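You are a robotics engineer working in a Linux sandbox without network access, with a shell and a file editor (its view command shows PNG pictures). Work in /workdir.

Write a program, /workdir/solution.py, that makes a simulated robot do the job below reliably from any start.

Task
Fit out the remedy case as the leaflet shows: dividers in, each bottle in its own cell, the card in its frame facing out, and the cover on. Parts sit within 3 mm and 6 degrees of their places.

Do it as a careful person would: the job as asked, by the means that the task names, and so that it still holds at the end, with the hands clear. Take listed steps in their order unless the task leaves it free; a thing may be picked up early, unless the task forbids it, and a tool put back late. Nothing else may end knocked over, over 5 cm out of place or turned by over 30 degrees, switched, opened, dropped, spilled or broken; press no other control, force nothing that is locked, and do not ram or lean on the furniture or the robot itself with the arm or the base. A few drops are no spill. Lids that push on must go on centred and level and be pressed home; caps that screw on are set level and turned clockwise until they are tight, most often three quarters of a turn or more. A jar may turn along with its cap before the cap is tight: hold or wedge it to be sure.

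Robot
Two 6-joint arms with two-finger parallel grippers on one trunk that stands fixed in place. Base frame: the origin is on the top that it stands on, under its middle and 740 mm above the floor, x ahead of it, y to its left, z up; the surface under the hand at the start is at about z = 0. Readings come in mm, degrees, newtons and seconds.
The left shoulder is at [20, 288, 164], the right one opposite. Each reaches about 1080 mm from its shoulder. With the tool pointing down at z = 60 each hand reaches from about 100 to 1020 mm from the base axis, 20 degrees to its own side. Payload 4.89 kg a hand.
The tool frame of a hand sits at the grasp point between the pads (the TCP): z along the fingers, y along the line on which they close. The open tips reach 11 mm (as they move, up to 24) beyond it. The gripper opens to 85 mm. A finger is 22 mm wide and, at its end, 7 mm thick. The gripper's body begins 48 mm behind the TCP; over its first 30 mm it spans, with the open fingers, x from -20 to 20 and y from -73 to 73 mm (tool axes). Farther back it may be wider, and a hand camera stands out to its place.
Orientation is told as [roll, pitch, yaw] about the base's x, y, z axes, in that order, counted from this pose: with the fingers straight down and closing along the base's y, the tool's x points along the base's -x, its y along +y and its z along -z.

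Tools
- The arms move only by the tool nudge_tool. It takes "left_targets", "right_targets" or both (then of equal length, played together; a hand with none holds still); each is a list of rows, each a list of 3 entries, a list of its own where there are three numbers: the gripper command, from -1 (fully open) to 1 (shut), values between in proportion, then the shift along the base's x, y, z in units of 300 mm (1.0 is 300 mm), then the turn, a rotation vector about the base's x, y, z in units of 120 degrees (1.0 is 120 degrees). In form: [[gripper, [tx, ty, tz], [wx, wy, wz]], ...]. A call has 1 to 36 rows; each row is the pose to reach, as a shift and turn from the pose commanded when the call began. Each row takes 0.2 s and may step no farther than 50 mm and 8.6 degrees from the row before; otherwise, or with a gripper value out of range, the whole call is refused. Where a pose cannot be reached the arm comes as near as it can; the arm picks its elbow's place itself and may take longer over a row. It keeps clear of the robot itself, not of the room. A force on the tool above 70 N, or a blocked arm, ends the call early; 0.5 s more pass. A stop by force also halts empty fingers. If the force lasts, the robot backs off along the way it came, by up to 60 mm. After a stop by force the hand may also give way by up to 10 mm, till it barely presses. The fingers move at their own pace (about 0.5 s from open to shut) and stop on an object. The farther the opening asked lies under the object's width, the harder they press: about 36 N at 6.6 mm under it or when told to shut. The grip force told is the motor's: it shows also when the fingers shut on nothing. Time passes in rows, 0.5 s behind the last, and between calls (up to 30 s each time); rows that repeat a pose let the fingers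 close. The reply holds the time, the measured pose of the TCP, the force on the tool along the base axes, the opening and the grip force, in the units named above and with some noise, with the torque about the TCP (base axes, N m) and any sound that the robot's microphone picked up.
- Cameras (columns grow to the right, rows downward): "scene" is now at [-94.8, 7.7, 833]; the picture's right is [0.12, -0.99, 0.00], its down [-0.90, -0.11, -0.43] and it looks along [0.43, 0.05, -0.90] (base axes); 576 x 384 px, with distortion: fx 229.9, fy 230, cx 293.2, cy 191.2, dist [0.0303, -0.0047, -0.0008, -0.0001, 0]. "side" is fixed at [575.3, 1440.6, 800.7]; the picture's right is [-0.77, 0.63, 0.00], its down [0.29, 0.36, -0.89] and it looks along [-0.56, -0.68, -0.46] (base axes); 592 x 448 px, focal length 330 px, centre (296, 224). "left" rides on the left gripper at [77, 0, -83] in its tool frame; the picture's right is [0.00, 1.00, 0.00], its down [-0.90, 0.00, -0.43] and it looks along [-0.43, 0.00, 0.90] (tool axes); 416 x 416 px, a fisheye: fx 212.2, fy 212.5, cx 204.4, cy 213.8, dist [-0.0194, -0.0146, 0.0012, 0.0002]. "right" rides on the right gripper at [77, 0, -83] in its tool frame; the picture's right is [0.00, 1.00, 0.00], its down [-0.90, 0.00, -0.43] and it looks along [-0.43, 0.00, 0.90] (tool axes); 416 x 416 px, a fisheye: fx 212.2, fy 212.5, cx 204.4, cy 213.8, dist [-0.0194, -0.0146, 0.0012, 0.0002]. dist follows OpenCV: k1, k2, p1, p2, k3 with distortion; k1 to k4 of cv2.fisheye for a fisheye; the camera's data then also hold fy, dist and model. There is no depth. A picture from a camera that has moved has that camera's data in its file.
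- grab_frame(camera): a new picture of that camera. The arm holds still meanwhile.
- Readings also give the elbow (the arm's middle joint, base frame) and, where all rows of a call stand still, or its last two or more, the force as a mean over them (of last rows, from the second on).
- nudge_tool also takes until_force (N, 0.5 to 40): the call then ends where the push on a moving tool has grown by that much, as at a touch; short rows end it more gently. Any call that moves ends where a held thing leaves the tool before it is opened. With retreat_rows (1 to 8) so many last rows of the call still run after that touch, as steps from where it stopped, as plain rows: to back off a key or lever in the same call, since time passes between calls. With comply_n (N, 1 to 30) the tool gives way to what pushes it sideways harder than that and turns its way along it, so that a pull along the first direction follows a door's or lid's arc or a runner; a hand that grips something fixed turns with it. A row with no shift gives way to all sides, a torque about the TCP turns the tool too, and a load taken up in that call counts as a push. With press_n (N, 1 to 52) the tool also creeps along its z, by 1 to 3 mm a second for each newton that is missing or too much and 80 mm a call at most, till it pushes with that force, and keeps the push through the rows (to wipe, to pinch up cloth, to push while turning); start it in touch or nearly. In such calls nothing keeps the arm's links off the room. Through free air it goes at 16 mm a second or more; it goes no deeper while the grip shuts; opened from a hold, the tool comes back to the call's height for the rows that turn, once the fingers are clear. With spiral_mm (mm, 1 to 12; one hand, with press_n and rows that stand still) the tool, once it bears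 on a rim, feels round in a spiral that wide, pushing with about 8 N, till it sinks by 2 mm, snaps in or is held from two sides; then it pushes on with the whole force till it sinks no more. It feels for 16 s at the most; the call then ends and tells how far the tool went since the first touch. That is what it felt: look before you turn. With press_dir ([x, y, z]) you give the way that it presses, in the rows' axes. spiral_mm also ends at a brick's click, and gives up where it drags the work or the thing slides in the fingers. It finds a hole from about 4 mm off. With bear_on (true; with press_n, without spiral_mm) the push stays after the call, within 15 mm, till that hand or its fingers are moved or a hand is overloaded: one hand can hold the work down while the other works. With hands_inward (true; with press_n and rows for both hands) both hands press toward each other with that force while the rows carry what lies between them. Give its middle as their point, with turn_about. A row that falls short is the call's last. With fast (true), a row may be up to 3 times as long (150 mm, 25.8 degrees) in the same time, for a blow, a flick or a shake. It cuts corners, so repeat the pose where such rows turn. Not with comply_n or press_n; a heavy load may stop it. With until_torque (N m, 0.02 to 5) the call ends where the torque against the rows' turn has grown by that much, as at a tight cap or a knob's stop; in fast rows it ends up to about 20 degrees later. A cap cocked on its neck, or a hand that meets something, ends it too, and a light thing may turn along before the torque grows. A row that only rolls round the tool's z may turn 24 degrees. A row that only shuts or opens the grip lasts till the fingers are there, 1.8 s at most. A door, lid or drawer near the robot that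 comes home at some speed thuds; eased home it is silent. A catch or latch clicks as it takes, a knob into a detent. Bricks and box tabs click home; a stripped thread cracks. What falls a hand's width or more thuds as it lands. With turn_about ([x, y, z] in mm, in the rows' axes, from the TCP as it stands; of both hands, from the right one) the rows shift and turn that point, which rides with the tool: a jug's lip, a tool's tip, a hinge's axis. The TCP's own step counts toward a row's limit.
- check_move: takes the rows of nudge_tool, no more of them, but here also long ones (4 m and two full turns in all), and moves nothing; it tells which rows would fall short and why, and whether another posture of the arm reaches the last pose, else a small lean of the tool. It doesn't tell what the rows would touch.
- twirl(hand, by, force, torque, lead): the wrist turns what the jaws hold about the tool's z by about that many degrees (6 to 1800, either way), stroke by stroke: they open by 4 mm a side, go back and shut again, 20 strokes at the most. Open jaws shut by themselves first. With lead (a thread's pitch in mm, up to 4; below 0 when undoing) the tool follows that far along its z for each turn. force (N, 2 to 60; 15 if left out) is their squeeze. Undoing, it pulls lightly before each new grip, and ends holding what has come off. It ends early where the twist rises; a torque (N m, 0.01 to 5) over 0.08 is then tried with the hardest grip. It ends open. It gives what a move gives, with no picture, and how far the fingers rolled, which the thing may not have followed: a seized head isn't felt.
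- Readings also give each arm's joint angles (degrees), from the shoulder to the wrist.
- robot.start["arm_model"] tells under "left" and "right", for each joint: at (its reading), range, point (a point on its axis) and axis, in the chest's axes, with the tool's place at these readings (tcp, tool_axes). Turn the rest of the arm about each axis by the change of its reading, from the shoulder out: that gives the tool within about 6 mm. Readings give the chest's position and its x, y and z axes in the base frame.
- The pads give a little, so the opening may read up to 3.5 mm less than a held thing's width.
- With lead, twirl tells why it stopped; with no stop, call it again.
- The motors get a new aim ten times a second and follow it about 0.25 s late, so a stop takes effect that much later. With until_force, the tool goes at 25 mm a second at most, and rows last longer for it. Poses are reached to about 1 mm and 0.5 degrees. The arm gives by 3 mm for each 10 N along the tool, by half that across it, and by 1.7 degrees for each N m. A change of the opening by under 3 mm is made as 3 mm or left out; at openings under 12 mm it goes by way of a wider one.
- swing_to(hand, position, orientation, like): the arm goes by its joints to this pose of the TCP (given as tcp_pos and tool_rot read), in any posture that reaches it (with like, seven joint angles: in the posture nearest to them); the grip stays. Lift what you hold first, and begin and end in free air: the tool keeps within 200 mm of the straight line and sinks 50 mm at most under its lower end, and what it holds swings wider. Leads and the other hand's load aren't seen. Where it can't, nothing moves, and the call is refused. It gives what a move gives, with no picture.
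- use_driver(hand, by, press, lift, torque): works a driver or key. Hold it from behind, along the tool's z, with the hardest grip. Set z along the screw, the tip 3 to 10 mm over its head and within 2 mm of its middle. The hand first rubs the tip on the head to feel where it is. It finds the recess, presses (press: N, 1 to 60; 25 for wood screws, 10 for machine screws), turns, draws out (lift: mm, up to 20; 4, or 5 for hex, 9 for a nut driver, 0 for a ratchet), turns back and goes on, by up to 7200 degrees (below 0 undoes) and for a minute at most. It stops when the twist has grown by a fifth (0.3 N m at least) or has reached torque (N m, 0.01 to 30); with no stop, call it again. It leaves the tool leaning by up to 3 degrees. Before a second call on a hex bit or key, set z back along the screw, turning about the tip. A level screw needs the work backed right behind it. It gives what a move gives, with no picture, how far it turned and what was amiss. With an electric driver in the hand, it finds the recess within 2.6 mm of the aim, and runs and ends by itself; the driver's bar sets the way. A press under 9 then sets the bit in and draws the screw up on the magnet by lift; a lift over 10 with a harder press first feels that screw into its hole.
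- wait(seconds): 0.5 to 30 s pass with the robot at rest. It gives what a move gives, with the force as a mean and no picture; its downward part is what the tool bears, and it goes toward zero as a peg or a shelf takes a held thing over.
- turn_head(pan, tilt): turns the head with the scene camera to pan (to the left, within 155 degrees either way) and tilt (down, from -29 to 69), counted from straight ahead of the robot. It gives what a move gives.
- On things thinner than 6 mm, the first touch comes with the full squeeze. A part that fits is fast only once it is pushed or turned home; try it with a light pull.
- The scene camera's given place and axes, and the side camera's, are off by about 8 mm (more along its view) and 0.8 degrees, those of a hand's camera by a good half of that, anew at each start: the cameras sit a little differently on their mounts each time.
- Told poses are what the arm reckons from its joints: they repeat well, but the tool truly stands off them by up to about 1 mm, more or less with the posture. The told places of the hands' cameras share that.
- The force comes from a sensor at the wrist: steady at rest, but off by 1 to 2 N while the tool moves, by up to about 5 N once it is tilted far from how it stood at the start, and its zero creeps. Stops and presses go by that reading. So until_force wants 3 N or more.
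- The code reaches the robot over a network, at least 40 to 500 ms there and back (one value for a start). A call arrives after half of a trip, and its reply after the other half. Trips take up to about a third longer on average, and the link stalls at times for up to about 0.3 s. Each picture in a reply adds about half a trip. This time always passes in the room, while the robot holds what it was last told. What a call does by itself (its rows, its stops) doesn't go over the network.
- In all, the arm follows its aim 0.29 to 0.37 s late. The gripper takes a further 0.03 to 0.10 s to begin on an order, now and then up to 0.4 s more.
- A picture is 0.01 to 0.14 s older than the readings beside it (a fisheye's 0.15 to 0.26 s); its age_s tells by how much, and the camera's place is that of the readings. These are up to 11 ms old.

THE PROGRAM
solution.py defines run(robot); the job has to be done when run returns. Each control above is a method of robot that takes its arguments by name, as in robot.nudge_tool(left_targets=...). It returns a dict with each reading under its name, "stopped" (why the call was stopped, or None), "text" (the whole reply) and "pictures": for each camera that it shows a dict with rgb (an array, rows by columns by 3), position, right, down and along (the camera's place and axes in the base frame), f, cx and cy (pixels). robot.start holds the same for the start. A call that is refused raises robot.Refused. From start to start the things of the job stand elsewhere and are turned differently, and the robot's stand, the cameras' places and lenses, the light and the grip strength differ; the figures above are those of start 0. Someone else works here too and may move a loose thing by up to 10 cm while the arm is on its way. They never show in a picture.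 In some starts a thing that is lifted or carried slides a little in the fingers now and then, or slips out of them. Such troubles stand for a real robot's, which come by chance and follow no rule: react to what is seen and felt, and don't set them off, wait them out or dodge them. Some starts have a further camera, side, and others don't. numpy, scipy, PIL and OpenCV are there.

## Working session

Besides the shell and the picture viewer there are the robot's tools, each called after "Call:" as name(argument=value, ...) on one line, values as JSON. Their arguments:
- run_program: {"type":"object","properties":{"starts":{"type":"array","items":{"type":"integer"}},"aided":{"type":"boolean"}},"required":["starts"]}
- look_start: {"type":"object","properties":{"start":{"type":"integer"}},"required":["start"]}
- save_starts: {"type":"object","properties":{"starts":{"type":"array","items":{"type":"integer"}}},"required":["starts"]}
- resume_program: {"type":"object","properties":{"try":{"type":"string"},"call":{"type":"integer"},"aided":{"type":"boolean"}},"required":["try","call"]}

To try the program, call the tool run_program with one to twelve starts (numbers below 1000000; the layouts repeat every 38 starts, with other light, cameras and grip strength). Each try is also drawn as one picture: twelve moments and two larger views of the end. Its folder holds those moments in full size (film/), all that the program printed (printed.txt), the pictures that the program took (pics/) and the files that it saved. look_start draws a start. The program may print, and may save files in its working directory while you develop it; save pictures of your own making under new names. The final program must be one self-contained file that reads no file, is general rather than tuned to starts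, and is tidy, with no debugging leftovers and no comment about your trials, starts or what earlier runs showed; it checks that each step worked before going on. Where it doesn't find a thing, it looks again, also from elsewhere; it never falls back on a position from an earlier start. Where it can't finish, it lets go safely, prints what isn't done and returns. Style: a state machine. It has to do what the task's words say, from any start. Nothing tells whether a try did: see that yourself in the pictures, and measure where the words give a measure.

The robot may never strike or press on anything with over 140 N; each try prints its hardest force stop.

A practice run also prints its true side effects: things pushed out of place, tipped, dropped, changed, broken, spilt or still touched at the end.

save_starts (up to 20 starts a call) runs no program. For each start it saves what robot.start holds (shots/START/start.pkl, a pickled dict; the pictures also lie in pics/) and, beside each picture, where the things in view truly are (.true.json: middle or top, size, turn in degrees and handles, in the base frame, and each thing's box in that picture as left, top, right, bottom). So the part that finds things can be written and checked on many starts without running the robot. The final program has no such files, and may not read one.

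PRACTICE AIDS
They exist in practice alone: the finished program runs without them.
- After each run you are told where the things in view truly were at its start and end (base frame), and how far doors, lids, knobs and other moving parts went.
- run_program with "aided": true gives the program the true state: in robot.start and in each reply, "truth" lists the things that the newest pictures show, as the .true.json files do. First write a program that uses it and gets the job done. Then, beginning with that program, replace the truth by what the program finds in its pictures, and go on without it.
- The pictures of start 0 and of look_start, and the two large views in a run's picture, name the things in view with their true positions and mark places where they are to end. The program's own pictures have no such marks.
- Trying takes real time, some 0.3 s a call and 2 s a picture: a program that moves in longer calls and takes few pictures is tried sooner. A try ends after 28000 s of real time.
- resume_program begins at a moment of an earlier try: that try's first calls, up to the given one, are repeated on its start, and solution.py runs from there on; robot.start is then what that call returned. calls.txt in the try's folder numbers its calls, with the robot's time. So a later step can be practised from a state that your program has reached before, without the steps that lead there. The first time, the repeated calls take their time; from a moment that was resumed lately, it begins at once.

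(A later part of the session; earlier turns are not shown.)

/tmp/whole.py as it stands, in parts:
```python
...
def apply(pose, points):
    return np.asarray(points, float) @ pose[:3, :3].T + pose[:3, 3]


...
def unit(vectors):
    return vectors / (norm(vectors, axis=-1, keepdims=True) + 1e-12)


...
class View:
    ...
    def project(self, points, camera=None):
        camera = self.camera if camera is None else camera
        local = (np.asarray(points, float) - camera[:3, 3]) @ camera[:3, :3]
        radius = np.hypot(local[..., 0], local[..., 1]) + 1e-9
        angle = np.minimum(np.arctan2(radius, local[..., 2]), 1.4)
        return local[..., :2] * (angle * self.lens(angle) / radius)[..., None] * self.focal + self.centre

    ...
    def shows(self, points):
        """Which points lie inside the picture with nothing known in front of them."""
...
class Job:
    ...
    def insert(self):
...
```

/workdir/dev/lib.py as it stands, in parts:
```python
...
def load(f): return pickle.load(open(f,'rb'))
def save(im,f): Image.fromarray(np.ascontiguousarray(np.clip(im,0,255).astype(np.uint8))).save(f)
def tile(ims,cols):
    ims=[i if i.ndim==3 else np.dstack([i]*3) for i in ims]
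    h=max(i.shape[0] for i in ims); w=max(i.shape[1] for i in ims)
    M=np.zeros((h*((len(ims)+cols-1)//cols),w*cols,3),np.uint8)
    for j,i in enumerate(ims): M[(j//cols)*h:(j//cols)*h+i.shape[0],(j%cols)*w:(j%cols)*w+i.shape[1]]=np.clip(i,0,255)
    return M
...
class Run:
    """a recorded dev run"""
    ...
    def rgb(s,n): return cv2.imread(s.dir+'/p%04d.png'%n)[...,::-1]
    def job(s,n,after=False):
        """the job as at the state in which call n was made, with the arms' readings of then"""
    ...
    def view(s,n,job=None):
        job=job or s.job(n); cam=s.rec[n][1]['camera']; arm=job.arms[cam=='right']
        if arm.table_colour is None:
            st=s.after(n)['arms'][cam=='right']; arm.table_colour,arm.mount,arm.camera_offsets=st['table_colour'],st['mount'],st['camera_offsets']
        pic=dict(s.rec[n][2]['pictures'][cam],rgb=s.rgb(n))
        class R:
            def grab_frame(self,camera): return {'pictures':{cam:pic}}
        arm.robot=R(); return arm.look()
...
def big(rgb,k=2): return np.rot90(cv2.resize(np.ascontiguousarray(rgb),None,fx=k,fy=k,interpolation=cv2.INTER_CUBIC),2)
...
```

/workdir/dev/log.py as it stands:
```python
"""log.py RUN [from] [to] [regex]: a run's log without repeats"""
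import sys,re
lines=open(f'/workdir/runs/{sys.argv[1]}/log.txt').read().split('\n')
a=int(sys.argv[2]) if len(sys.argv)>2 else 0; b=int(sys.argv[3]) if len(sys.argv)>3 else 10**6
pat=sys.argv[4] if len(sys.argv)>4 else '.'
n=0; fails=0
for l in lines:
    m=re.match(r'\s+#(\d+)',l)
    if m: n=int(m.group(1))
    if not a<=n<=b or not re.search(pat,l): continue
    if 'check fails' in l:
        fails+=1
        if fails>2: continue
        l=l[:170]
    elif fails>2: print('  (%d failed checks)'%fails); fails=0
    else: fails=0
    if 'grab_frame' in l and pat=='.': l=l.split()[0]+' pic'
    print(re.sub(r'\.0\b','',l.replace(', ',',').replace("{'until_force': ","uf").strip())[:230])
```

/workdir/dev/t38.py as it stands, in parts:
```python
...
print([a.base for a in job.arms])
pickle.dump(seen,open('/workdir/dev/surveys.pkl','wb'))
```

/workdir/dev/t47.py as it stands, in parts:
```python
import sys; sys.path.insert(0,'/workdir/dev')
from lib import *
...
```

```bash
cd /workdir && cat > /tmp/leaf.py <<'E'
import sys; sys.path.insert(0,'/workdir/dev')
from lib import *
S=load('/workdir/dev/surveys.pkl')
out={}
for lay in sorted(S):
    name,n=S[lay]
    try:
        r=Run(name); job=r.job(n,after=True)
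        L=job.scene.leaflet
        ys=np.linspace(215,-215,860); zs=np.linspace(300,0,600)
        P=apply(L,np.stack(np.broadcast_arrays(0,ys[None,:],zs[:,None]),-1).reshape(-1,3))
        best=None
        for k in range(1,min(n,40)):
            if r.rec[k][0]!='grab_frame': continue
            v=r.view(k,r.job(k,after=True) if False else None)
            s=v.shows(P[::97]).mean()/norm(v.origin-apply(L,[0,0,120]))
            if best is None or s>best[0]: best=(s,v)
        v=best[1]
        im=cv2.remap(v.rgb,np.float32(v.project(P)).reshape(600,860,2),None,cv2.INTER_CUBIC)
        out[lay]=np.clip(im*230/np.percentile(im,97),0,255).astype(np.uint8)
    except Exception as e:
        print(lay,repr(e))
pickle.dump(out,open('/tmp/leaf.pkl','wb'))
save(tile([cv2.resize(out[k],None,fx=.5,fy=.5) for k in sorted(out)[:9]],3),'/workdir/v/a.png')
E
python3 /tmp/leaf.py
```

```text
22 IndexError('list index out of range')
```

View /workdir/v/a.png

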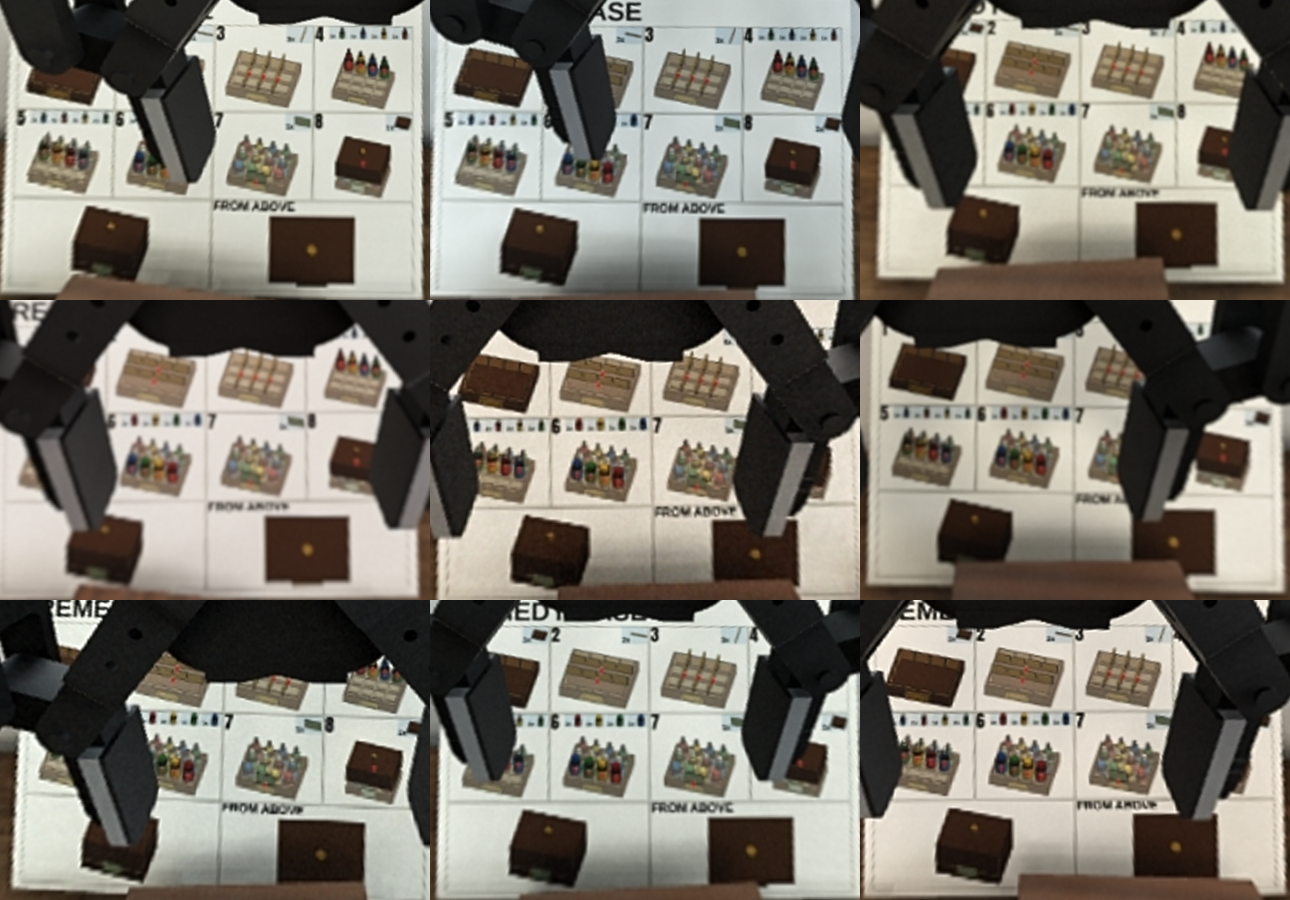

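```bash
cd /workdir && cat > /tmp/leaf2.py <<'E'
import sys; sys.path.insert(0,'/workdir/dev')
from lib import *
S=load('/workdir/dev/surveys.pkl'); S[22]=None
ims=[]
for lay in sorted(S):
    if S[lay] is None: continue
    name,n=S[lay]
    r=Run(name); job=r.job(n,after=True)
    L=job.scene.leaflet
    views=[r.view(k) for k in range(1,min(n,48)) if r.rec[k][0]=='grab_frame']
    row=[]
    for (y0,y1,z0,z1) in ((-105,-210,265,190),(200,95,180,105),(100,-5,180,105)):
        ys=np.linspace(y0,y1,105); zs=np.linspace(z0,z1,75)
        P=apply(L,np.stack(np.broadcast_arrays(0,ys[None,:],zs[:,None]),-1).reshape(-1,3))
        v=max(views,key=lambda v:v.shows(P[::37]).mean()**6/norm(v.origin-P.mean(0))*abs(unit(v.origin-P.mean(0))@L[:3,0]))
        im=cv2.remap(v.rgb,np.float32(v.project(P)).reshape(75,105,2),None,cv2.INTER_CUBIC)
        row.append(np.clip(im*240/np.percentile(im,90,axis=(0,1)),0,255).astype(np.uint8))
    im=np.ascontiguousarray(np.hstack(row)); cv2.putText(im,str(lay),(2,70),0,.4,(255,0,0),1); ims.append(im)
M=tile(ims,4)
save(cv2.resize(M,None,fx=1.25,fy=1.25,interpolation=cv2.INTER_CUBIC),'/workdir/v/a.png')
E
python3 /tmp/leaf2.py
```

```text
(no output)
```

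View /workdir/v/a.png

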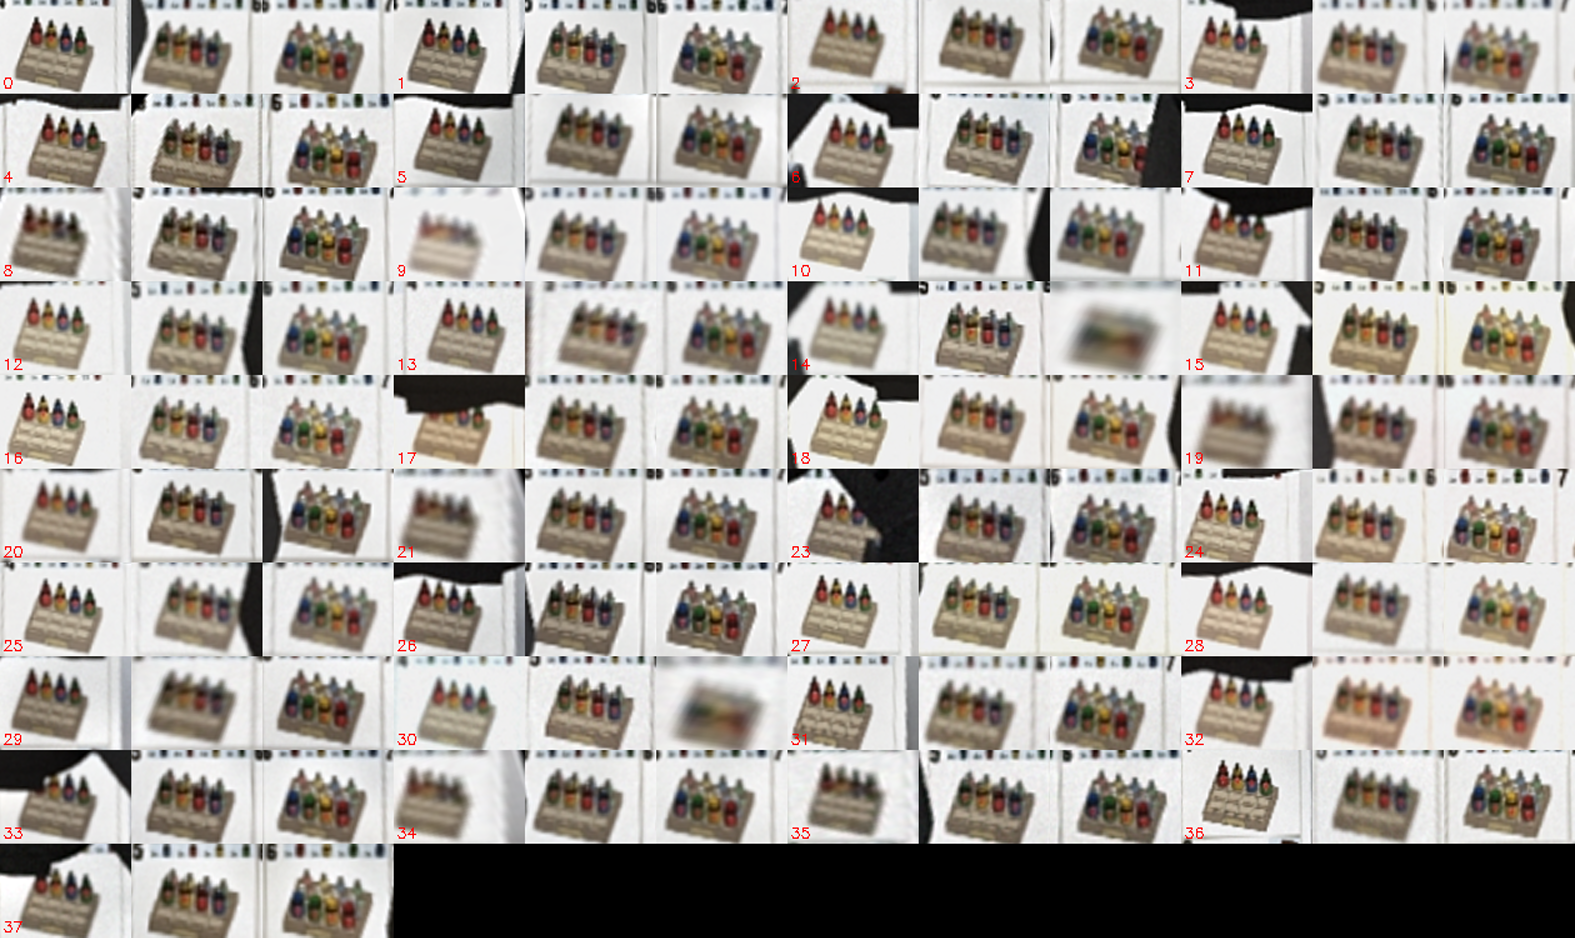

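```bash
cd /workdir && cat > /tmp/lab.py <<'E'
import sys; sys.path.insert(0,'/workdir/dev')
from lib import *
r=Run('029_start24')
ims=[]
for st in r.states:
    pass
names=[(s[0],s[1]) for s in r.states]
ks=[n for n,name in names if 'GRASP' in str(name).upper()]
print(names[:8])
pics=[k for k,x in enumerate(r.rec) if x[0]=='grab_frame']
sel=[]
for n in ks[5:17]:
    k=[p for p in pics if p>n][0]
    sel.append(k)
ims=[big(r.rgb(k)[90:290,108:308],2) for k in sel]
ims=[np.clip(i*(220/np.percentile(i,99)),0,255) for i in ims]
save(tile(ims,4),'/workdir/v/a.png')
E
python3 /tmp/lab.py; ls runs | head -30
```

```text
[(0, 'survey'), (48, 'choose'), (48, 'approach'), (52, 'grasp'), (56, 'carry'), (60, 'insert'), (70, 'release'), (72, 'check')]
003_start29
004_start0
005_start0
006_start0
007_start0
008_start1
008_start14
008_start16
008_start20
008_start22
008_start23
008_start24
008_start3
008_start35
008_start5
009_start0
010_start2
010_start31
010_start34
010_start8
011_start2
011_start37
012_start0
013_start0
013_start14
013_start22
013_start3
013_start36
013_start5
014_start0
```

View /workdir/v/a.png

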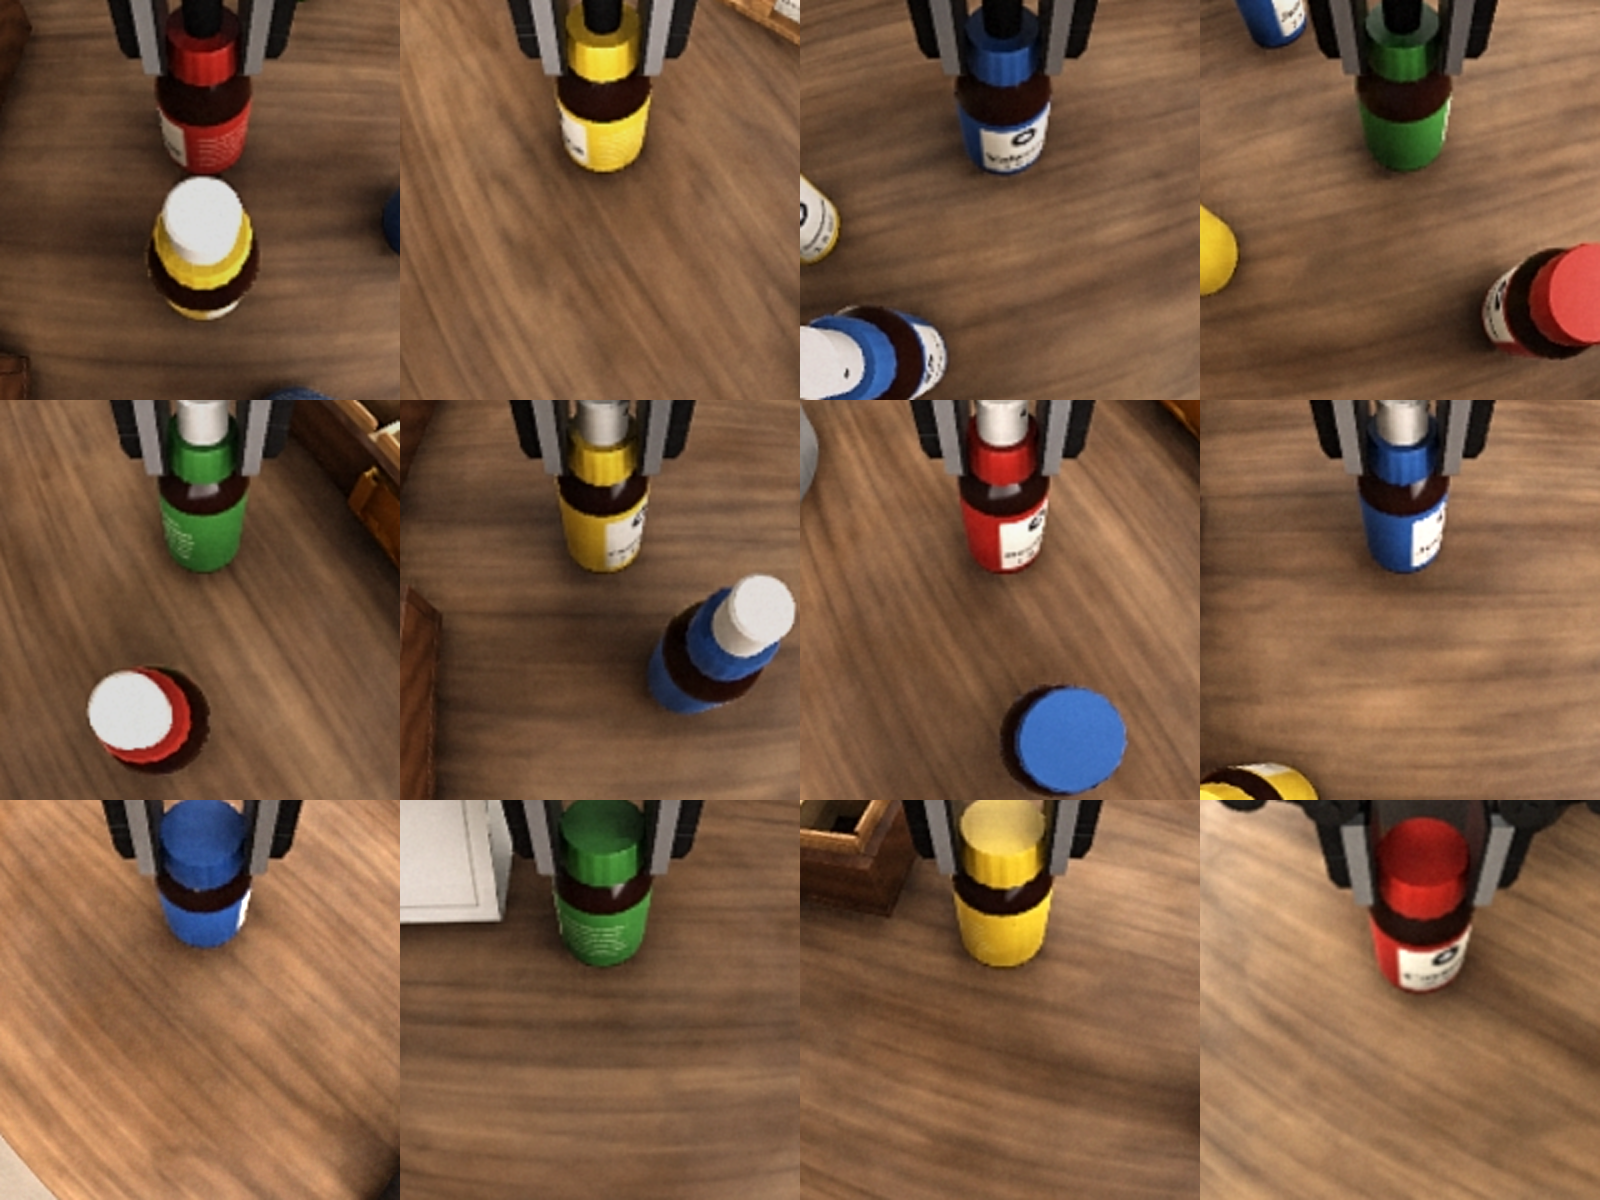

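```bash
cd /workdir && python3 dev/log.py 029_start3 131 215 '^(#[0-9]+ [0-9]+s l rows .* w [0-9]\.|[A-Z]|held|fit see_part|fit see_hold)' | cut -c1-220 | head -70; echo; python3 dev/log.py 029_start23 132 160 | cut -c1-200 | head -50
```

```text
CHOOSE
APPROACH short divider 2
GRASP short divider 2
CARRY short divider 2
RECOVER short divider 2
CHOOSE
SEARCH short divider 2
CHOOSE
APPROACH short divider 2
GRASP short divider 2
CARRY short divider 2
RECOVER short divider 2
CHOOSE
SEARCH short divider 2
CHOOSE
APPROACH short divider 2

#132 pic
fit see_case q 0.88 n 556 at [286.1,161.8,0,0,0,91.9] moved [0.6,0.2,0,0,0,-0.2]
fit offset_in_case q 1.00 n 72 at [286.1,162.1,8,0,0,-178.1] moved [0,-0.3,0,0,0,0]
CHOOSE
APPROACH short divider 2
#134 310s l rows 11  pos [264.8,424.1,159.2] rot [-0.3,23.8,59.3] F [-1,0.6,-1] T [-0.11,-0.06,0.02] w 16.6
#135 312s l rows 3  pos [265.3,424.7,159.5] rot [-0.2,23.8,59.3] F [-0.8,0.3,-1.6] T [-0.1,-0.02,-0.01] w 20.7
#136 pic
fit see_rack q 0.95 n 159 at [292.6,401,0,0,0,-120.5] moved [-0.2,0.2,0,0,0,0.2]
fit see_part q 1.00 n 72 at [261.6,419.3,6,0,0,-120.5] moved [0,0,0,0,0,-0]
GRASP short divider 2
#137 315s l rows 5  pos [264.9,426,73] rot [-0.2,24.4,59.3] F [-1.5,-0.7,-0.6] T [0.05,-0.12,0.03] w 20.7
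#138 317s l rows 7 uf6} pos [265.1,426.1,44.2] rot [0.3,23.8,59.5] F [-1.2,-0.3,-1] T [0.03,-0.08,0.02] w 20.7
#139 319s l rows 3  pos [265.1,426,43.6] rot [0.3,23.9,59.5] F [-1,-0.3,-0.6] T [0.02,-0.08,0.02] w 4.1
#140 pic
held short divider [1.3,-0.1,-23] tilt 0
fit see_hold q 0.86 n 66 at [261.2,419.6,6,-0.3,0.1,-120.5] moved [0.6,0.1,0,0,0,0.1]
CARRY short divider 2
#141 322s l rows 10  pos [265.5,426.2,168.1] rot [0.1,23.8,59.8] F [2.3,0.4,-3.7] T [0.25,-0.22,0.1] w 4.1
#143 326s l rows 11  pos [306,206.8,167.6] rot [0.1,24,1.7] F [-0.6,0.1,-1.6] T [0.02,0.06,-0.01] w 4.1
#144 pic
held short divider [3.7,0.3,-23.1] tilt 33
fit see_case q 0.93 n 663 at [285.9,162,0,0,0,92] moved [0.2,0.2,0,0,0,0.1]
INSERT short divider 2
#146 329s l rows 4  pos [290.9,250.1,100.1] rot [-0.1,24.2,1.9] F [0.6,-2.3,-0.5] T [-0.17,0.35,0.08] w 4.1
TRUTH walnut remedy case [289,162,24] yaw 92 -> [288,165,24] yaw 91 tilt 0
#147 334s l rows 19 uf14} pos [293,249.5,80.1] rot [-0.2,24.2,1.7] F [0.4,-0.5,0.5] T [-0.04,0.19,-0.02] w 4.1 STOP stopped in row 19 (left hand): the force on the tool changed by as much as was asked
#148 336s l rows 6  pos [291.8,206.4,84.4] rot [-0.1,24.1,1.7] F [-0.5,0.7,-1.9] T [-0.04,0.11,0] w 4.1
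#149 pic
held short divider [2.5,-0.2,-22.3] tilt 6
fit see_hold q 0.82 n 64 at [284,205.9,52.3,-0.1,0.1,-178.2] moved [0.2,0.1,0,0,0,-0]
fit see_hold q 0.85 n 62 at [287.3,206,52.3,-0.1,0.1,-178.2] moved [-3.1,0.1,0,0,0,-0]
fit see_case q 0.85 n 621 at [283.9,165,0,0,0,91.7] moved [3.1,1.9,0,0,0,-0.3]
#150 339s l rows 2  pos [287.6,209.2,84.8] rot [-0.2,22,1.8] F [2.1,-0.7,-0.9] T [0.04,0.11,0.02] w 4.1
TRUTH walnut remedy case [287,165,24] yaw 92 -> [285,166,24] yaw 92 tilt 0
#151 347s l rows 36 uf8} pos [286.2,209.2,71.3] rot [-0.3,21.3,1.4] F [0.1,-0.2,-1.5] T [0.05,0.15,-0.01] w 4.1
#152 352s l rows 22 uf8} pos [284.6,209.4,66.8] rot [0.1,24.3,1.7] F [-1.4,1.8,-2] T [0.09,0.07,-0.03] w 4.1
#153 354s l rows 2  pos [284.8,209.4,67.6] rot [0,24.2,1.6] F [-0.2,0.2,-2] T [0.04,0.14,-0.02] w 4.1
#154 359s l rows 26 uf14} pos [285,208.8,45.4] rot [-0.2,24.6,1.6] F [0.4,2.6,-0.6] T [0.04,0.09,0.02] w 4.1 STOP stopped in row 20 (left hand): the force on the tool changed by as much as was asked; 
#155 360s l rows 2  pos [284.6,208.5,45.9] rot [0,24.1,1.6] F [0.2,0.1,-0.6] T [0.03,0.29,-0.03] w 4.1
#156 363s l rows 26 uf14} pos [285.3,209,45.3] rot [-0.4,24.2,1.4] F [-0.5,0.5,-1.8] T [0,0.11,-0.01] w 4.1 STOP stopped in row 10 (left hand): the force on the tool changed by as much as was asked; t
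#157 364s l rows 2  pos [284.8,209,46.5] rot [0.1,23.9,1.6] F [1.2,-1.1,-1.7] T [0.03,0.19,-0.05] w 4.1
#158 368s l rows 26 uf14} pos [284.7,208.2,45.2] rot [0.2,24.2,1.6] F [0.9,0.4,-0.1] T [0.08,0.05,-0.06] w 4.1 STOP stopped in row 11 (left hand): the force on the tool changed by as much as was asked
CARRY short divider 2
#159 370s l rows 9  pos [284.5,207.8,161.5] rot [-0.2,23.8,1.5] F [0.6,0,-2] T [0.03,0.24,-0.06] w 4.1
```

```bash
cd /workdir && python3 dev/log.py 029_start3 558 612 | cut -c1-190 | head -70
```

```text
#558 pic
fit see_case q 0.79 n 793 at [190.8,195.2,0,0,0,-178.9] moved [0.4,0.1,0,0,0,0]
fit offset_in_case q 0.65 n 54 at [124.6,238,8,0,0,-178.9] moved [0.8,-0.1,0,0,0,0]
CHOOSE
INSPECT card
#560 1061s r rows 6  pos [135.9,219.6,189.9] rot [0,0.2,155.8] F [-0.1,0.3,0.3] T [-0.03,-0.04,-0.04] w 38.4
#561 pic
#563 1068s r rows 28  pos [245.7,170.3,189.9] rot [0,0,-24.2] F [-0.1,0.3,0.5] T [-0.03,-0.01,-0.03] w 38.4
#564 pic
fit see_case q 0.77 n 1530 at [191.1,195,0,0,0,-178.9] moved [-0.4,0.2,0,0,0,0]
fit offset_in_case q 0.65 n 125 at [258.8,150.4,8,0,0,-178.9] moved [-1.1,0.9,0,0,0,-0]
fit offset_in_case q 0.60 n 125 at [213.7,150.9,8,0,0,-178.9] moved [0.3,0.5,0,0,0,-0]
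fit offset_in_case q 0.51 n 124 at [169.5,148.9,8,0,0,-178.9] moved [-0.3,-0.4,0,0,0,-0]
fit offset_in_case q 0.60 n 130 at [126.1,148.2,8,0,0,-178.9] moved [1.1,1.2,0,0,0,-0]
fit offset_in_case q 0.72 n 119 at [257.9,196.1,8,0,0,-178.9] moved [-0.8,0.2,0,0,0,-0]
fit offset_in_case q 0.76 n 104 at [213.5,195.1,8,0,0,-178.9] moved [-0.4,0.3,0,0,0,-0]
fit offset_in_case q 0.56 n 103 at [169.2,193.9,8,0,0,-178.9] moved [-0.5,-0.3,0,0,0,-0]
fit offset_in_case q 0.70 n 121 at [126.6,193.1,8,0,0,-178.9] moved [0.6,-0.3,0,0,0,-0]
fit offset_in_case q 0.82 n 115 at [256.8,239.4,8,0,0,-178.9] moved [-1.1,-0.1,0,0,0,-0]
fit offset_in_case q 0.75 n 107 at [212.2,240.2,8,0,0,-178.9] moved [0.1,-0.8,0,0,0,-0]
fit offset_in_case q 0.59 n 107 at [168.4,239.5,8,0,0,-178.9] moved [1.2,-0.4,0,0,0,-0]
fit offset_in_case q 0.60 n 115 at [125,237.8,8,0,0,-178.9] moved [0.4,-0.5,0,0,0,-0]
CHOOSE
APPROACH card
#566 1074s l rows 10  pos [-282.1,649.2,599.7] rot [0.1,0.4,164.8] F [-0.1,-0.9,-0.7] T [0.13,-0.01,0.01] w 16.8
#568 1081s r rows 18  pos [209.7,409.2,160.1] rot [-0.1,-30,87.1] F [0.9,-2.4,-0.1] T [0.32,0.12,0.03] w 38.4
#569 1083s r rows 3  pos [209.7,409.2,160] rot [-0.1,-30,87.1] F [0.6,-2.4,0] T [0.32,0.08,0] w 15.6
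#570 pic
#572 1086s r rows 5  pos [264.4,406.5,160.2] rot [-0.1,-30,87.1] F [0.4,-2.2,0.1] T [0.29,0.08,-0.03] w 15.6
#573 pic
fit see_rack q 0.99 n 97 at [317.4,411.8,0,0,0,-92.9] moved [0.5,-0.2,0,0,0,0.1]
fit see_part q 0.91 n 104 at [209.6,417.3,6,0,0,-92.9] moved [-0,-0,0,0,0,0]
GRASP card
#574 1088s r rows 7  pos [208.7,409,81.2] rot [-0.1,-30,87.1] F [0.7,-2,0.5] T [0.23,0.1,0] w 15.6
#575 1090s r rows 6 uf6} pos [208.9,409,57.4] rot [-0.1,-30,87.1] F [0.7,-2.5,0.5] T [0.28,0.1,0] w 15.6
#576 1092s r rows 3  pos [208.9,409,57.5] rot [-0.1,-30,87.1] F [0.7,-2.7,0.8] T [0.31,0.08,0.01] w 1.5
#577 pic
fit see_hold q 0.90 n 50 at [208.9,417.6,6,0.1,0,-92.9] moved [-0,-0.6,0,0,0,0]
CARRY card
#578 1095s r rows 10  pos [208.9,408.7,181] rot [-0.1,-30,87.1] F [0.4,-2.5,-0.3] T [0.35,0.05,-0.02] w 1.5
#580 1100s r rows 15  pos [181.3,272.6,181.7] rot [0.3,-29.8,1.2] F [0.6,-1.4,-1.6] T [0.12,-0.04,0.11] w 1.5
#581 pic
fit see_case q 0.73 n 469 at [191.3,195.3,0,0,0,-179.1] moved [-0.2,-0.3,0,0,0,-0.2]
INSERT card
#583 1102s r rows 3  pos [181.5,265.1,113] rot [-0.2,-29.7,1] F [0.7,-1.9,-1.6] T [0.18,-0.03,0.14] w 1.5
#584 1106s r rows 24 uf3} pos [181.7,266,91.7] rot [-0.2,-29.7,1] F [1,-1.5,-0.7] T [0.15,-0.02,0.12] w 1.5 STOP stopped in row 18 (right hand): the force on the tool changed by as much as w
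#585 1108s r rows 4  pos [181.4,272.4,103.9] rot [0.3,-29.8,0.7] F [1.1,-1.9,-2.2] T [0.2,-0.06,0.15] w 1.5
#586 pic
fit see_hold q 0.77 n 52 at [189.7,273.8,52.2,-0.4,0.1,-179] moved [-0,-0.5,-0,-0,0,0.1]
fit see_hold q 0.77 n 52 at [189.7,273.8,52.2,-0.4,0.1,-179.1] moved [-0,-0.5,-0,-0,0,0.1]
fit see_case q 0.55 n 358 at [192.6,196,0,0,0,-179.2] moved [-1.3,-0.6,0,0,0,-0]
fit see_case q 0.55 n 364 at [192.6,196,0,0,0,-179.2] moved [-0,0,0,0,0,0]
fit see_case q 0.22 n 781 at [211.3,338.9,0,0,0,-178.1] moved [1.2,-0.8,0,0,0,1.9]
fit see_case q 0.23 n 782 at [207.2,337.2,0,0,0,176.5] moved [2.8,1.1,0,0,0,-0.5]
fit see_case q 0.19 n 641 at [172.7,262.4,0,0,0,-97.7] moved [-1.7,-0.1,0,0,0,1.3]
#587 1113s r rows 3  pos [184,274,91.1] rot [-0.3,-29.7,0.9] F [0.8,-1.9,-2.2] T [0.2,-0.08,0.15] w 1.5
#588 1115s r rows 10 uf3} pos [183.7,274.5,87.7] rot [-0.3,-29.7,0.9] F [0.6,-1.6,-1.1] T [0.15,-0.1,0.13] w 1.5 STOP stopped in row 7 (right hand): the force on the tool changed by as much 
#589 1117s r rows 3  pos [184.3,273.1,90.8] rot [-0.3,-29.7,0.9] F [0.5,-1.4,-2] T [0.12,-0.1,0.11] w 1.5
#590 1119s r rows 10 uf3} pos [184.2,273.1,87.7] rot [-0.3,-29.7,0.9] F [0.7,-2.1,-1] T [0.19,-0.03,0.15] w 1.5 STOP stopped in row 6 (right hand): the force on the tool changed by as much a
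#591 1120s r rows 3  pos [182,272.8,90.5] rot [-0.3,-29.7,0.9] F [1,-2.1,-1.8] T [0.23,-0.02,0.15] w 1.5
#592 1122s r rows 9 uf3} pos [182.1,273,87.8] rot [-0.3,-29.7,0.9] F [0.6,-1.5,-1.3] T [0.16,-0.05,0.13] w 1.5 STOP stopped in row 5 (right hand): the force on the tool changed by as much as
#593 1123s r rows 3  pos [183.3,273.8,90.8] rot [-0.3,-29.7,0.9] F [1.3,-1.8,-2] T [0.18,-0.01,0.12] w 1.5
#594 1125s r rows 10 uf3} pos [183.4,273.8,87.6] rot [-0.3,-29.7,0.9] F [0.8,-1.1,-0.7] T [0.08,0.01,0.07] w 1.5 STOP stopped in row 6 (right hand): the force on the tool changed by as much 
#595 1127s r rows 3  pos [183.2,272.9,90.8] rot [-0.3,-29.7,0.9] F [1.1,-1.8,-1.9] T [0.18,-0.01,0.13] w 1.5
#596 1129s r rows 10 uf3} pos [182.9,273,87.7] rot [-0.3,-29.7,0.9] F [1,-2.2,-0.9] T [0.22,-0.03,0.18] w 1.5 STOP stopped in row 7 (right hand): the force on the tool changed by as much as 
#597 1130s r rows 3  pos [184.2,273.6,90.4] rot [0.2,-29.8,0.7] F [0.6,-2,-2.1] T [0.21,-0.09,0.15] w 1.5
#598 1132s r rows 9 uf3} pos [184.1,273.4,87.5] rot [0.2,-29.9,0.7] F [0.8,-1.5,-1.3] T [0.15,-0.07,0.12] w 1.5 STOP stopped in row 6 (right hand): the force on the tool changed by as much a
#599 1134s r rows 3  pos [184.2,273.6,90.9] rot [-0.3,-29.7,1] F [1.2,-1.3,-2.1] T [0.13,-0.01,0.09] w 1.5
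#600 1136s r rows 10 uf3} pos [184.1,273.6,87.5] rot [-0.3,-29.7,1] F [0.8,-1.7,-0.9] T [0.15,-0.03,0.12] w 1.5 STOP stopped in row 7 (right hand): the force on the tool changed by as much a
#601 1137s r rows 3  pos [183.3,273.7,90.6] rot [-0.3,-29.7,0.5] F [1,-1.7,-2.4] T [0.18,-0.05,0.12] w 1.5
```

```bash
cd /workdir && python3 dev/log.py 029_start3 131 262 | grep -A9 -E '^GRASP' | cut -c1-260 | head -70; echo; python3 dev/log.py 029_start20 81 95 | cut -c1-260
```

```text
GRASP short divider 2
#136 286s l rows 5  pos [285,421.6,72.2] rot [0.4,24.5,87] F [1.2,-0.2,0.5] T [0.09,0.1,-0.05] w 20.7
#137 288s l rows 7 uf6} pos [283.8,421.4,43.6] rot [-0.3,23.6,87.2] F [1.2,-1.1,0.7] T [0.21,0.1,-0.05] w 20.7
#138 289s l rows 3  pos [283.8,421.4,43.6] rot [-0.3,23.6,87.2] F [1.5,-1.1,0.6] T [0.22,0.13,-0.07] w 3.9
#139 pic
held short divider [1.9,-0.4,-22.8] tilt 0
fit see_hold q 0.94 n 64 at [283.2,414.5,5.9,0.3,0.4,-92.6] moved [0.3,-0.5,0,0,0,0]
CARRY short divider 2
#140 292s l rows 10  pos [283.4,421.2,108.1] rot [-0.4,23.4,87.2] F [0.2,-0.5,-0.3] T [0.08,-0.01,-0.02] w 0 STOP stopped in row 5 (left hand): the held thing left the tool; the commanded pose is now the measured one
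RECOVER short divider 2
--
GRASP short divider 2
#178 346s l rows 7  pos [282.4,416.5,72.2] rot [0.2,10.1,87.3] F [0.5,-0.8,0.7] T [0.15,0.06,0] w 38.1
#179 348s l rows 7 uf6} pos [283,416.9,42.4] rot [0.1,10,87.3] F [0.6,-1.3,0] T [0.21,0.06,0.01] w 38.1
#180 350s l rows 3  pos [283,416.9,42.5] rot [0.1,10,87.3] F [0.7,-0.5,0.1] T [0.09,0.06,-0.01] w 3.9
#181 pic
held short divider [0.7,-0.2,-20.7] tilt 0
fit see_hold q 0.97 n 68 at [282.4,414.1,6,-0.1,0,-92.7] moved [-0.1,-0.4,0,0,0,0]
CARRY short divider 2
#182 352s l rows 10  pos [282.8,416.8,104.2] rot [0,9.8,87.3] F [0.1,-0.6,0.1] T [0.11,0,-0.02] w 0 STOP stopped in row 5 (left hand): the held thing left the tool; the commanded pose is now the measured one
RECOVER short divider 2
--
GRASP short divider 2
#220 405s l rows 7  pos [281.9,416.9,71.8] rot [0,10.1,87.3] F [0.5,-1.1,0.4] T [0.19,0.06,-0.01] w 38.1
#221 407s l rows 7 uf6} pos [282.1,417.9,42.9] rot [-0.1,10,87.3] F [0.1,-0.2,-0.2] T [0.05,0.01,0.01] w 38.1
#222 409s l rows 3  pos [282,417.9,43] rot [-0.1,10,87.3] F [0,-0.3,-0.1] T [0.06,-0.02,0.01] w 3.9
#223 pic
held short divider [-0.2,-0.1,-21.4] tilt 0
fit see_hold q 0.91 n 70 at [281.6,414.2,6,0.1,0,-92.7] moved [0.7,-0.3,-0,-0,0,-0]
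CARRY short divider 2
#224 411s l rows 10  pos [282,418,101.1] rot [-0.1,10,87.3] F [-0.3,0.3,-0.6] T [-0.04,-0.04,0] w 0 STOP stopped in row 5 (left hand): the held thing left the tool; the commanded pose is now the measured one
RECOVER short divider 2
--
GRASP short divider 2
#262 464s l rows 7  pos [281.9,416.3,71.6] rot [0.1,10.3,87.3] F [0.2,-0.7,0] T [0.13,0.01,-0.01] w 38.1

#81 pic
fit see_case q 0.89 n 372 at [159.9,143.6,0,0,0,-16.3] moved [1,0.1,0,0,0,-0.1]
fit offset_in_case q 0.99 n 154 at [165.7,165.5,8,0,0,-16.3] moved [-0.5,0.7,0,0,0,-0]
CHOOSE
APPROACH long divider 2
#83 171s l rows 15  pos [363,394.3,159.9] rot [0.3,24.2,71.8] F [-1.8,-0.5,-0.4] T [0.01,-0.26,0.11] w 16.8
#84 173s l rows 3  pos [363,394.2,159.8] rot [0.3,24.2,71.7] F [-1.8,0,-0.5] T [-0.06,-0.25,0.11] w 20.7
#85 pic
fit see_rack q 0.94 n 346 at [326.9,399.7,0,0,0,-108.6] moved [0,0.2,0,0,0,0]
fit see_part q 0.99 n 121 at [361.2,388.3,6,0,0,-108.6] moved [-0.1,0.2,0,0,0,-0]
GRASP long divider 2
#86 176s l rows 5  pos [363.5,394.5,72.9] rot [0,24,71.6] F [-1.9,0.8,0.1] T [-0.11,-0.26,0.12] w 20.7
#87 178s l rows 7 uf6} pos [363.4,394.4,43.3] rot [0,24,71.6] F [-1.9,0.1,0.6] T [0,-0.28,0.11] w 20.7
#88 180s l rows 3  pos [363.4,394.4,43.4] rot [0,23.9,71.6] F [-1.7,-0.1,0.1] T [0.01,-0.23,0.08] w 3.9
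#89 pic
held long divider [2.4,0.3,-22.3] tilt 0
fit see_hold q 0.82 n 139 at [360.8,387.6,6,-0,0.1,-108.5] moved [0.4,-0.3,-0,0,0,-0.1]
CARRY long divider 2
#90 182s l rows 10  pos [363,394.2,122.3] rot [0,23.8,71.6] F [-2.3,0.5,-0.3] T [-0.1,-0.3,0.12] w 0 STOP stopped in row 6 (left hand): the held thing left the tool; the commanded pose is now the measured one
RECOVER long divider 2
#91 184s l rows 3  pos [363,394.2,122.4] rot [0,24,71.6] F [-2.4,0.4,-0.3] T [-0.08,-0.32,0.12] w 20.7
#92 186s l rows 2  pos [362.9,394.3,160.4] rot [0,23.9,71.6] F [-1.8,0.4,-0.2] T [-0.1,-0.25,0.09] w 20.7
CHOOSE
SEARCH long divider 2
#94 189s l rows 13  pos [329.8,280.1,330.2] rot [0,10,0] F [-0.5,-0.3,-0.3] T [0.05,-0.04,-0.01] w 20.7
#95 pic
```

```bash
cd /workdir && ls dev /tmp/*.py | tr '\n' ' '; ls -t /tmp/*.py | head -5; for f in $(ls -t /tmp/*.py | grep -v -E 'whole|lab|leaf' | head -2); do echo "== $f"; cat $f; done
```

```text
/tmp/e.py /tmp/exp.py /tmp/lab.py /tmp/leaf.py /tmp/leaf2.py /tmp/t.py /tmp/t2.py /tmp/whole.py  dev: base.py build.py corr0L.npy drop.py drop2.py drop3.py drop4.py drop5.py e1.py e2.py e3.py e4.py e5.py ed.py errs.py events.py exp1.py geo.py lib.py log.py mounts.pkl probe1.py probe2.py rel.py show.py sumry.py surveys.pkl t1.py t10.py t11.py t12.py t13.py t14.py t15.py t16.py t17.py t18.py t19.py t2.py t20.py t21.py t22.py t23.py t24.py t25.py t26.py t27.py t28.py t29.py t3.py t30.py t31.py t32.py t33.py t34.py t35.py t36.py t37.py t38.py t39.py t4.py t40.py t41.py t42.py t43.py t44.py t45.py t46.py t47.py t48.py t49.py t5.py t50.py t51.py t52.py t53.py t6.py t7.py t8.py t9.py tail.py /tmp/whole.py
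/tmp/lab.py
/tmp/leaf2.py
/tmp/leaf.py
/tmp/e.py
== /tmp/e.py
import sys; sys.path.insert(0,'/workdir/dev')
from ed import Ed
g=Ed('g_job.py')
g.between('''    def lookouts(self, arm, hand, hold):''','''    def grips''','')
g.sub('''def by_rows(stages):''','''def lookouts(part, hand):
    return [shifted(hand, apply(frame(yaw=yaw_of(hand)), [*aside, 0])) for aside in LOOKOUTS.get(part.kind, [(0, 0)])]


def by_rows(stages):''')
g.sub("for lookout in self.lookouts(self.arm, hand, self.hold):","for lookout in lookouts(self.part, hand):")
g.sub('''                if self.lookouts(arm, end, hold) and (way := next(self.ways(arm, start, end, hold, (60, 0, 130)), None)):
''','''                can_look = any(self.is_passable(arm, pose, hold) for pose in lookouts(part, end))
                if way := can_look and next(self.ways(arm, start, end, hold, (60, 0, 130)), None):
''')
g.sub('''    SEARCH = auto()
''','''    SEARCH = auto()
    MAKE_ROOM = auto()
''')
g.sub('''MOST_TRIES = 12
''','''RACK_HOLD, RACK_OPENING, RACK_SHIFT = frame(0, 50, 28), 76, 40.0
MOST_TRIES = 12
''')
g.between('''            part.delays += 1
            if part.is_bottle and''','''        arm, hold = self.arm, self.hold
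        arm.set_opening(opening_to_take''','''            part.delays += 1
            if part.delays > 1:
                self.scene.doubt(part)
            return Step.MAKE_ROOM if part is self.scene.card and part.in_rack is not None and part.delays == 2 else Step.SEARCH
''')
g.sub('''    def rise(self):
''','''    def make_room(self):
        """Slides the rack a little way out from an arm's base, where no hand can get at the card."""
        scene = self.scene
        outward = unit(min((scene.card.pose[:2, 3] - arm.base for arm in self.arms), key=norm))
        others = [thing for thing in scene.obstacles(scene.card) if thing[0] is not RACK_BODY]
        for turn, arm, yaw in itertools.product((0, 35, -35), self.arms, (90, -90)):
            racks = [scene.rack, shifted(scene.rack, apply(frame(yaw=turn), [*outward * RACK_SHIFT, 0]))]
            start, end = hands = [rack @ RACK_HOLD @ frame(yaw=yaw) for rack in racks]
            rooms = [clearance(RACK_BODY, racks[1], others)] + [clearance(hand_body(RACK_OPENING), hand, others) for hand in hands]
            if min(rooms) >= LEAST_ROOM and arm.reaches(start) and self.travel(arm, at_least(start, TRAVEL_Z + 30), hands):
                arm.set_opening(RACK_OPENING)
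                if arm.follow([raised(start, 25)]) and arm.follow([start], 5, until_force=6):
                    arm.set_opening(0)
                    if abs(arm.width - RAILS_WIDTH) < 4:
                        arm.follow([end], 5, until_force=15)
                    arm.set_opening(RACK_OPENING)
                self.rise()
                break
        return Step.SEARCH

    def rise(self):
''')
g.sub('''            arm.set_opening(opening_to_take(part))
        self.rise()
        return Step.CHOOSE
''','''            arm.set_opening(opening_to_take(part))
        self.rise()
        if part.tries > 1:
            self.scene.doubt(part)
        return Step.CHOOSE
''')
g.save()
Ed('b_parts.py').sub('''RACK_Z, RACK_PITCH = 6.0, 36.0''','''RACK_Z, RACK_PITCH, RAILS_WIDTH = 6.0, 36.0, 56.0''').save()
Ed('f_scene.py').sub('''    def see_bottles(self, views, may_lie=False):''','''    def doubt(self, part):
        """Forgets where a bottle on the table is, so that it is looked for afresh."""
        if part.is_bottle and self.is_free(part.pose[:3, 3]):
            part.pose = None

    def see_bottles(self, views, may_lie=False):''').save()
== /tmp/t.py
import sys; sys.path.insert(0,'/workdir/dev')
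from lib import *
for name,n in (('026_start36',682),('026_start36',682),('026_start2',391)):
    r=Run(name); job=r.job(n); job.is_direct=False
    k=globals().get('k',-1)+1; job.part=job.scene.bottles[(1,6,1)[k]]
    part=job.part; print(name,part.name,six(part.pose),apply(part.pose,[0,0,100]), xyy(job.scene.case))
    for arm in job.arms:
        for g in LYING_GRIPS:
            hold=hold_on(part,*g); hand=part.pose@hold
            obs=job.scene.obstacles(part); op=opening_to_take(part)
            rooms=[(round(clearance(hand_body(op),hand,[ob],10),1),i) for i,ob in enumerate(obs)]
            print(arm.name,g,np.round(arm.posture(hand)),arm.reaches(hand),round(job.room(arm,hand,op,part),1),[x for x in rooms if x[0]<3], len(job.endings(arm,hold)) if arm.reaches(hand) else '')
```

```bash
cd /workdir && ls -t dev/t*.py | head -4; cat dev/t53.py; echo ======; cat dev/t52.py; echo =====; cat dev/t51.py
```

```text
dev/t53.py
dev/t52.py
dev/t51.py
dev/t50.py
"""planning with and without the wider berths, all layouts"""
from lib import *
S=load('surveys.pkl'); S.update({k:(f'026_start{k}',60) for k in (16,20,23,24)})
pickle.dump(S,open('surveys.pkl','wb')) if sys.argv[1]=='0' else None
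NEW=(whole.BASE_SPACE,whole.SHOULDER_SPACE); OLD=(Lathe([(80,0,240)]),SHOULDER_BODY)
for k in sorted(S)[int(sys.argv[1])::2]:
    run,call=S[k]; job=Run(run).job(call+1); sc=job.scene; out=[]
    for p in sc.parts:
        if p.pose is not None and not p.fitted:
            job.part=p; job.is_direct=True; job.holding=False; res=[]
            for whole.BASE_SPACE,whole.SHOULDER_SPACE in (OLD,NEW):
                res.append([len(list(itertools.islice(job.grips(a),4 if not p.is_bottle else 1))) for a in job.arms])
            if res[0]!=res[1] or not sum(res[1]): out.append(f'{p.name} {res}')
        p.pose=sc.case@p.home; p.fitted=True; p.in_rack=None
    print(k,out,flush=True)
======
from lib import *
res=load('/workdir/runs/027_start23/res.pkl')
for r in (110,130,150,170,190,215):
    for rel in range(0,180,15):
        ok=[(k[2],k[3],round(v[2])) for k,v in res.items() if k[:2]==(r,rel) and v[0]]
        f=lambda y:' '.join('%d%s'%(p,'*' if abs(t)>166-abs(p)/3 else '') for yy,p,t in ok if yy==y)
        print(r,rel,'|',f(0),'|',f(180))
S=load('surveys.pkl'); S.update({k:(f'026_start{k}',60) for k in (16,20,23,24)})
out=[]
for k in sorted(S):
    run,call=S[k]; job=Run(run).job(call+1); P=job.scene.card.pose; d=P[:2,3]-(60,420)
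    out.append((round(norm(d)),round((yaw_of(P)-np.degrees(np.arctan2(d[1],d[0])))%180),k))
print(sorted(out))
=====
from lib import *
r=Run('026_start20')
def rows(n,side):
    name,kw,rep=r.rec[n]; prev=[x for x in r.rec[:n] if x[2] and 'left_tcp_pos' in x[2]][-1][2]
    ro,pi,ya=prev[side+'_tool_rot']; P=frame(*prev[side+'_tcp_pos'],ya,pi,ro); out=[]
    for g,t,w in kw[side+'_targets']:
        Q=shifted(P,np.array(t)*300); Q[:3,:3]=Rotation.from_rotvec(np.radians(np.array(w)*120)).as_matrix()@P[:3,:3]; out.append(Q)
    return out
for n in (702,767):
    job=r.job(n); arm=job.arms[1]; o=job.arms[0]
    print(n,o.posture(o.aim))
    for Q in rows(n,'right'):
        C=Q@inv(job.hold); b=job.scene.cover.body
        print(xyy(C),round(C[2,3]),[round(clearance(b,C,[ob],150)) for ob in ROBOT_BODY+[(SHOULDER_BODY,o.shoulder(o.aim)),(LEAFLET_BODY,job.scene.leaflet)]], round(clearance(b,C,job.scene.placed_parts(job.scene.cover),150)))
```

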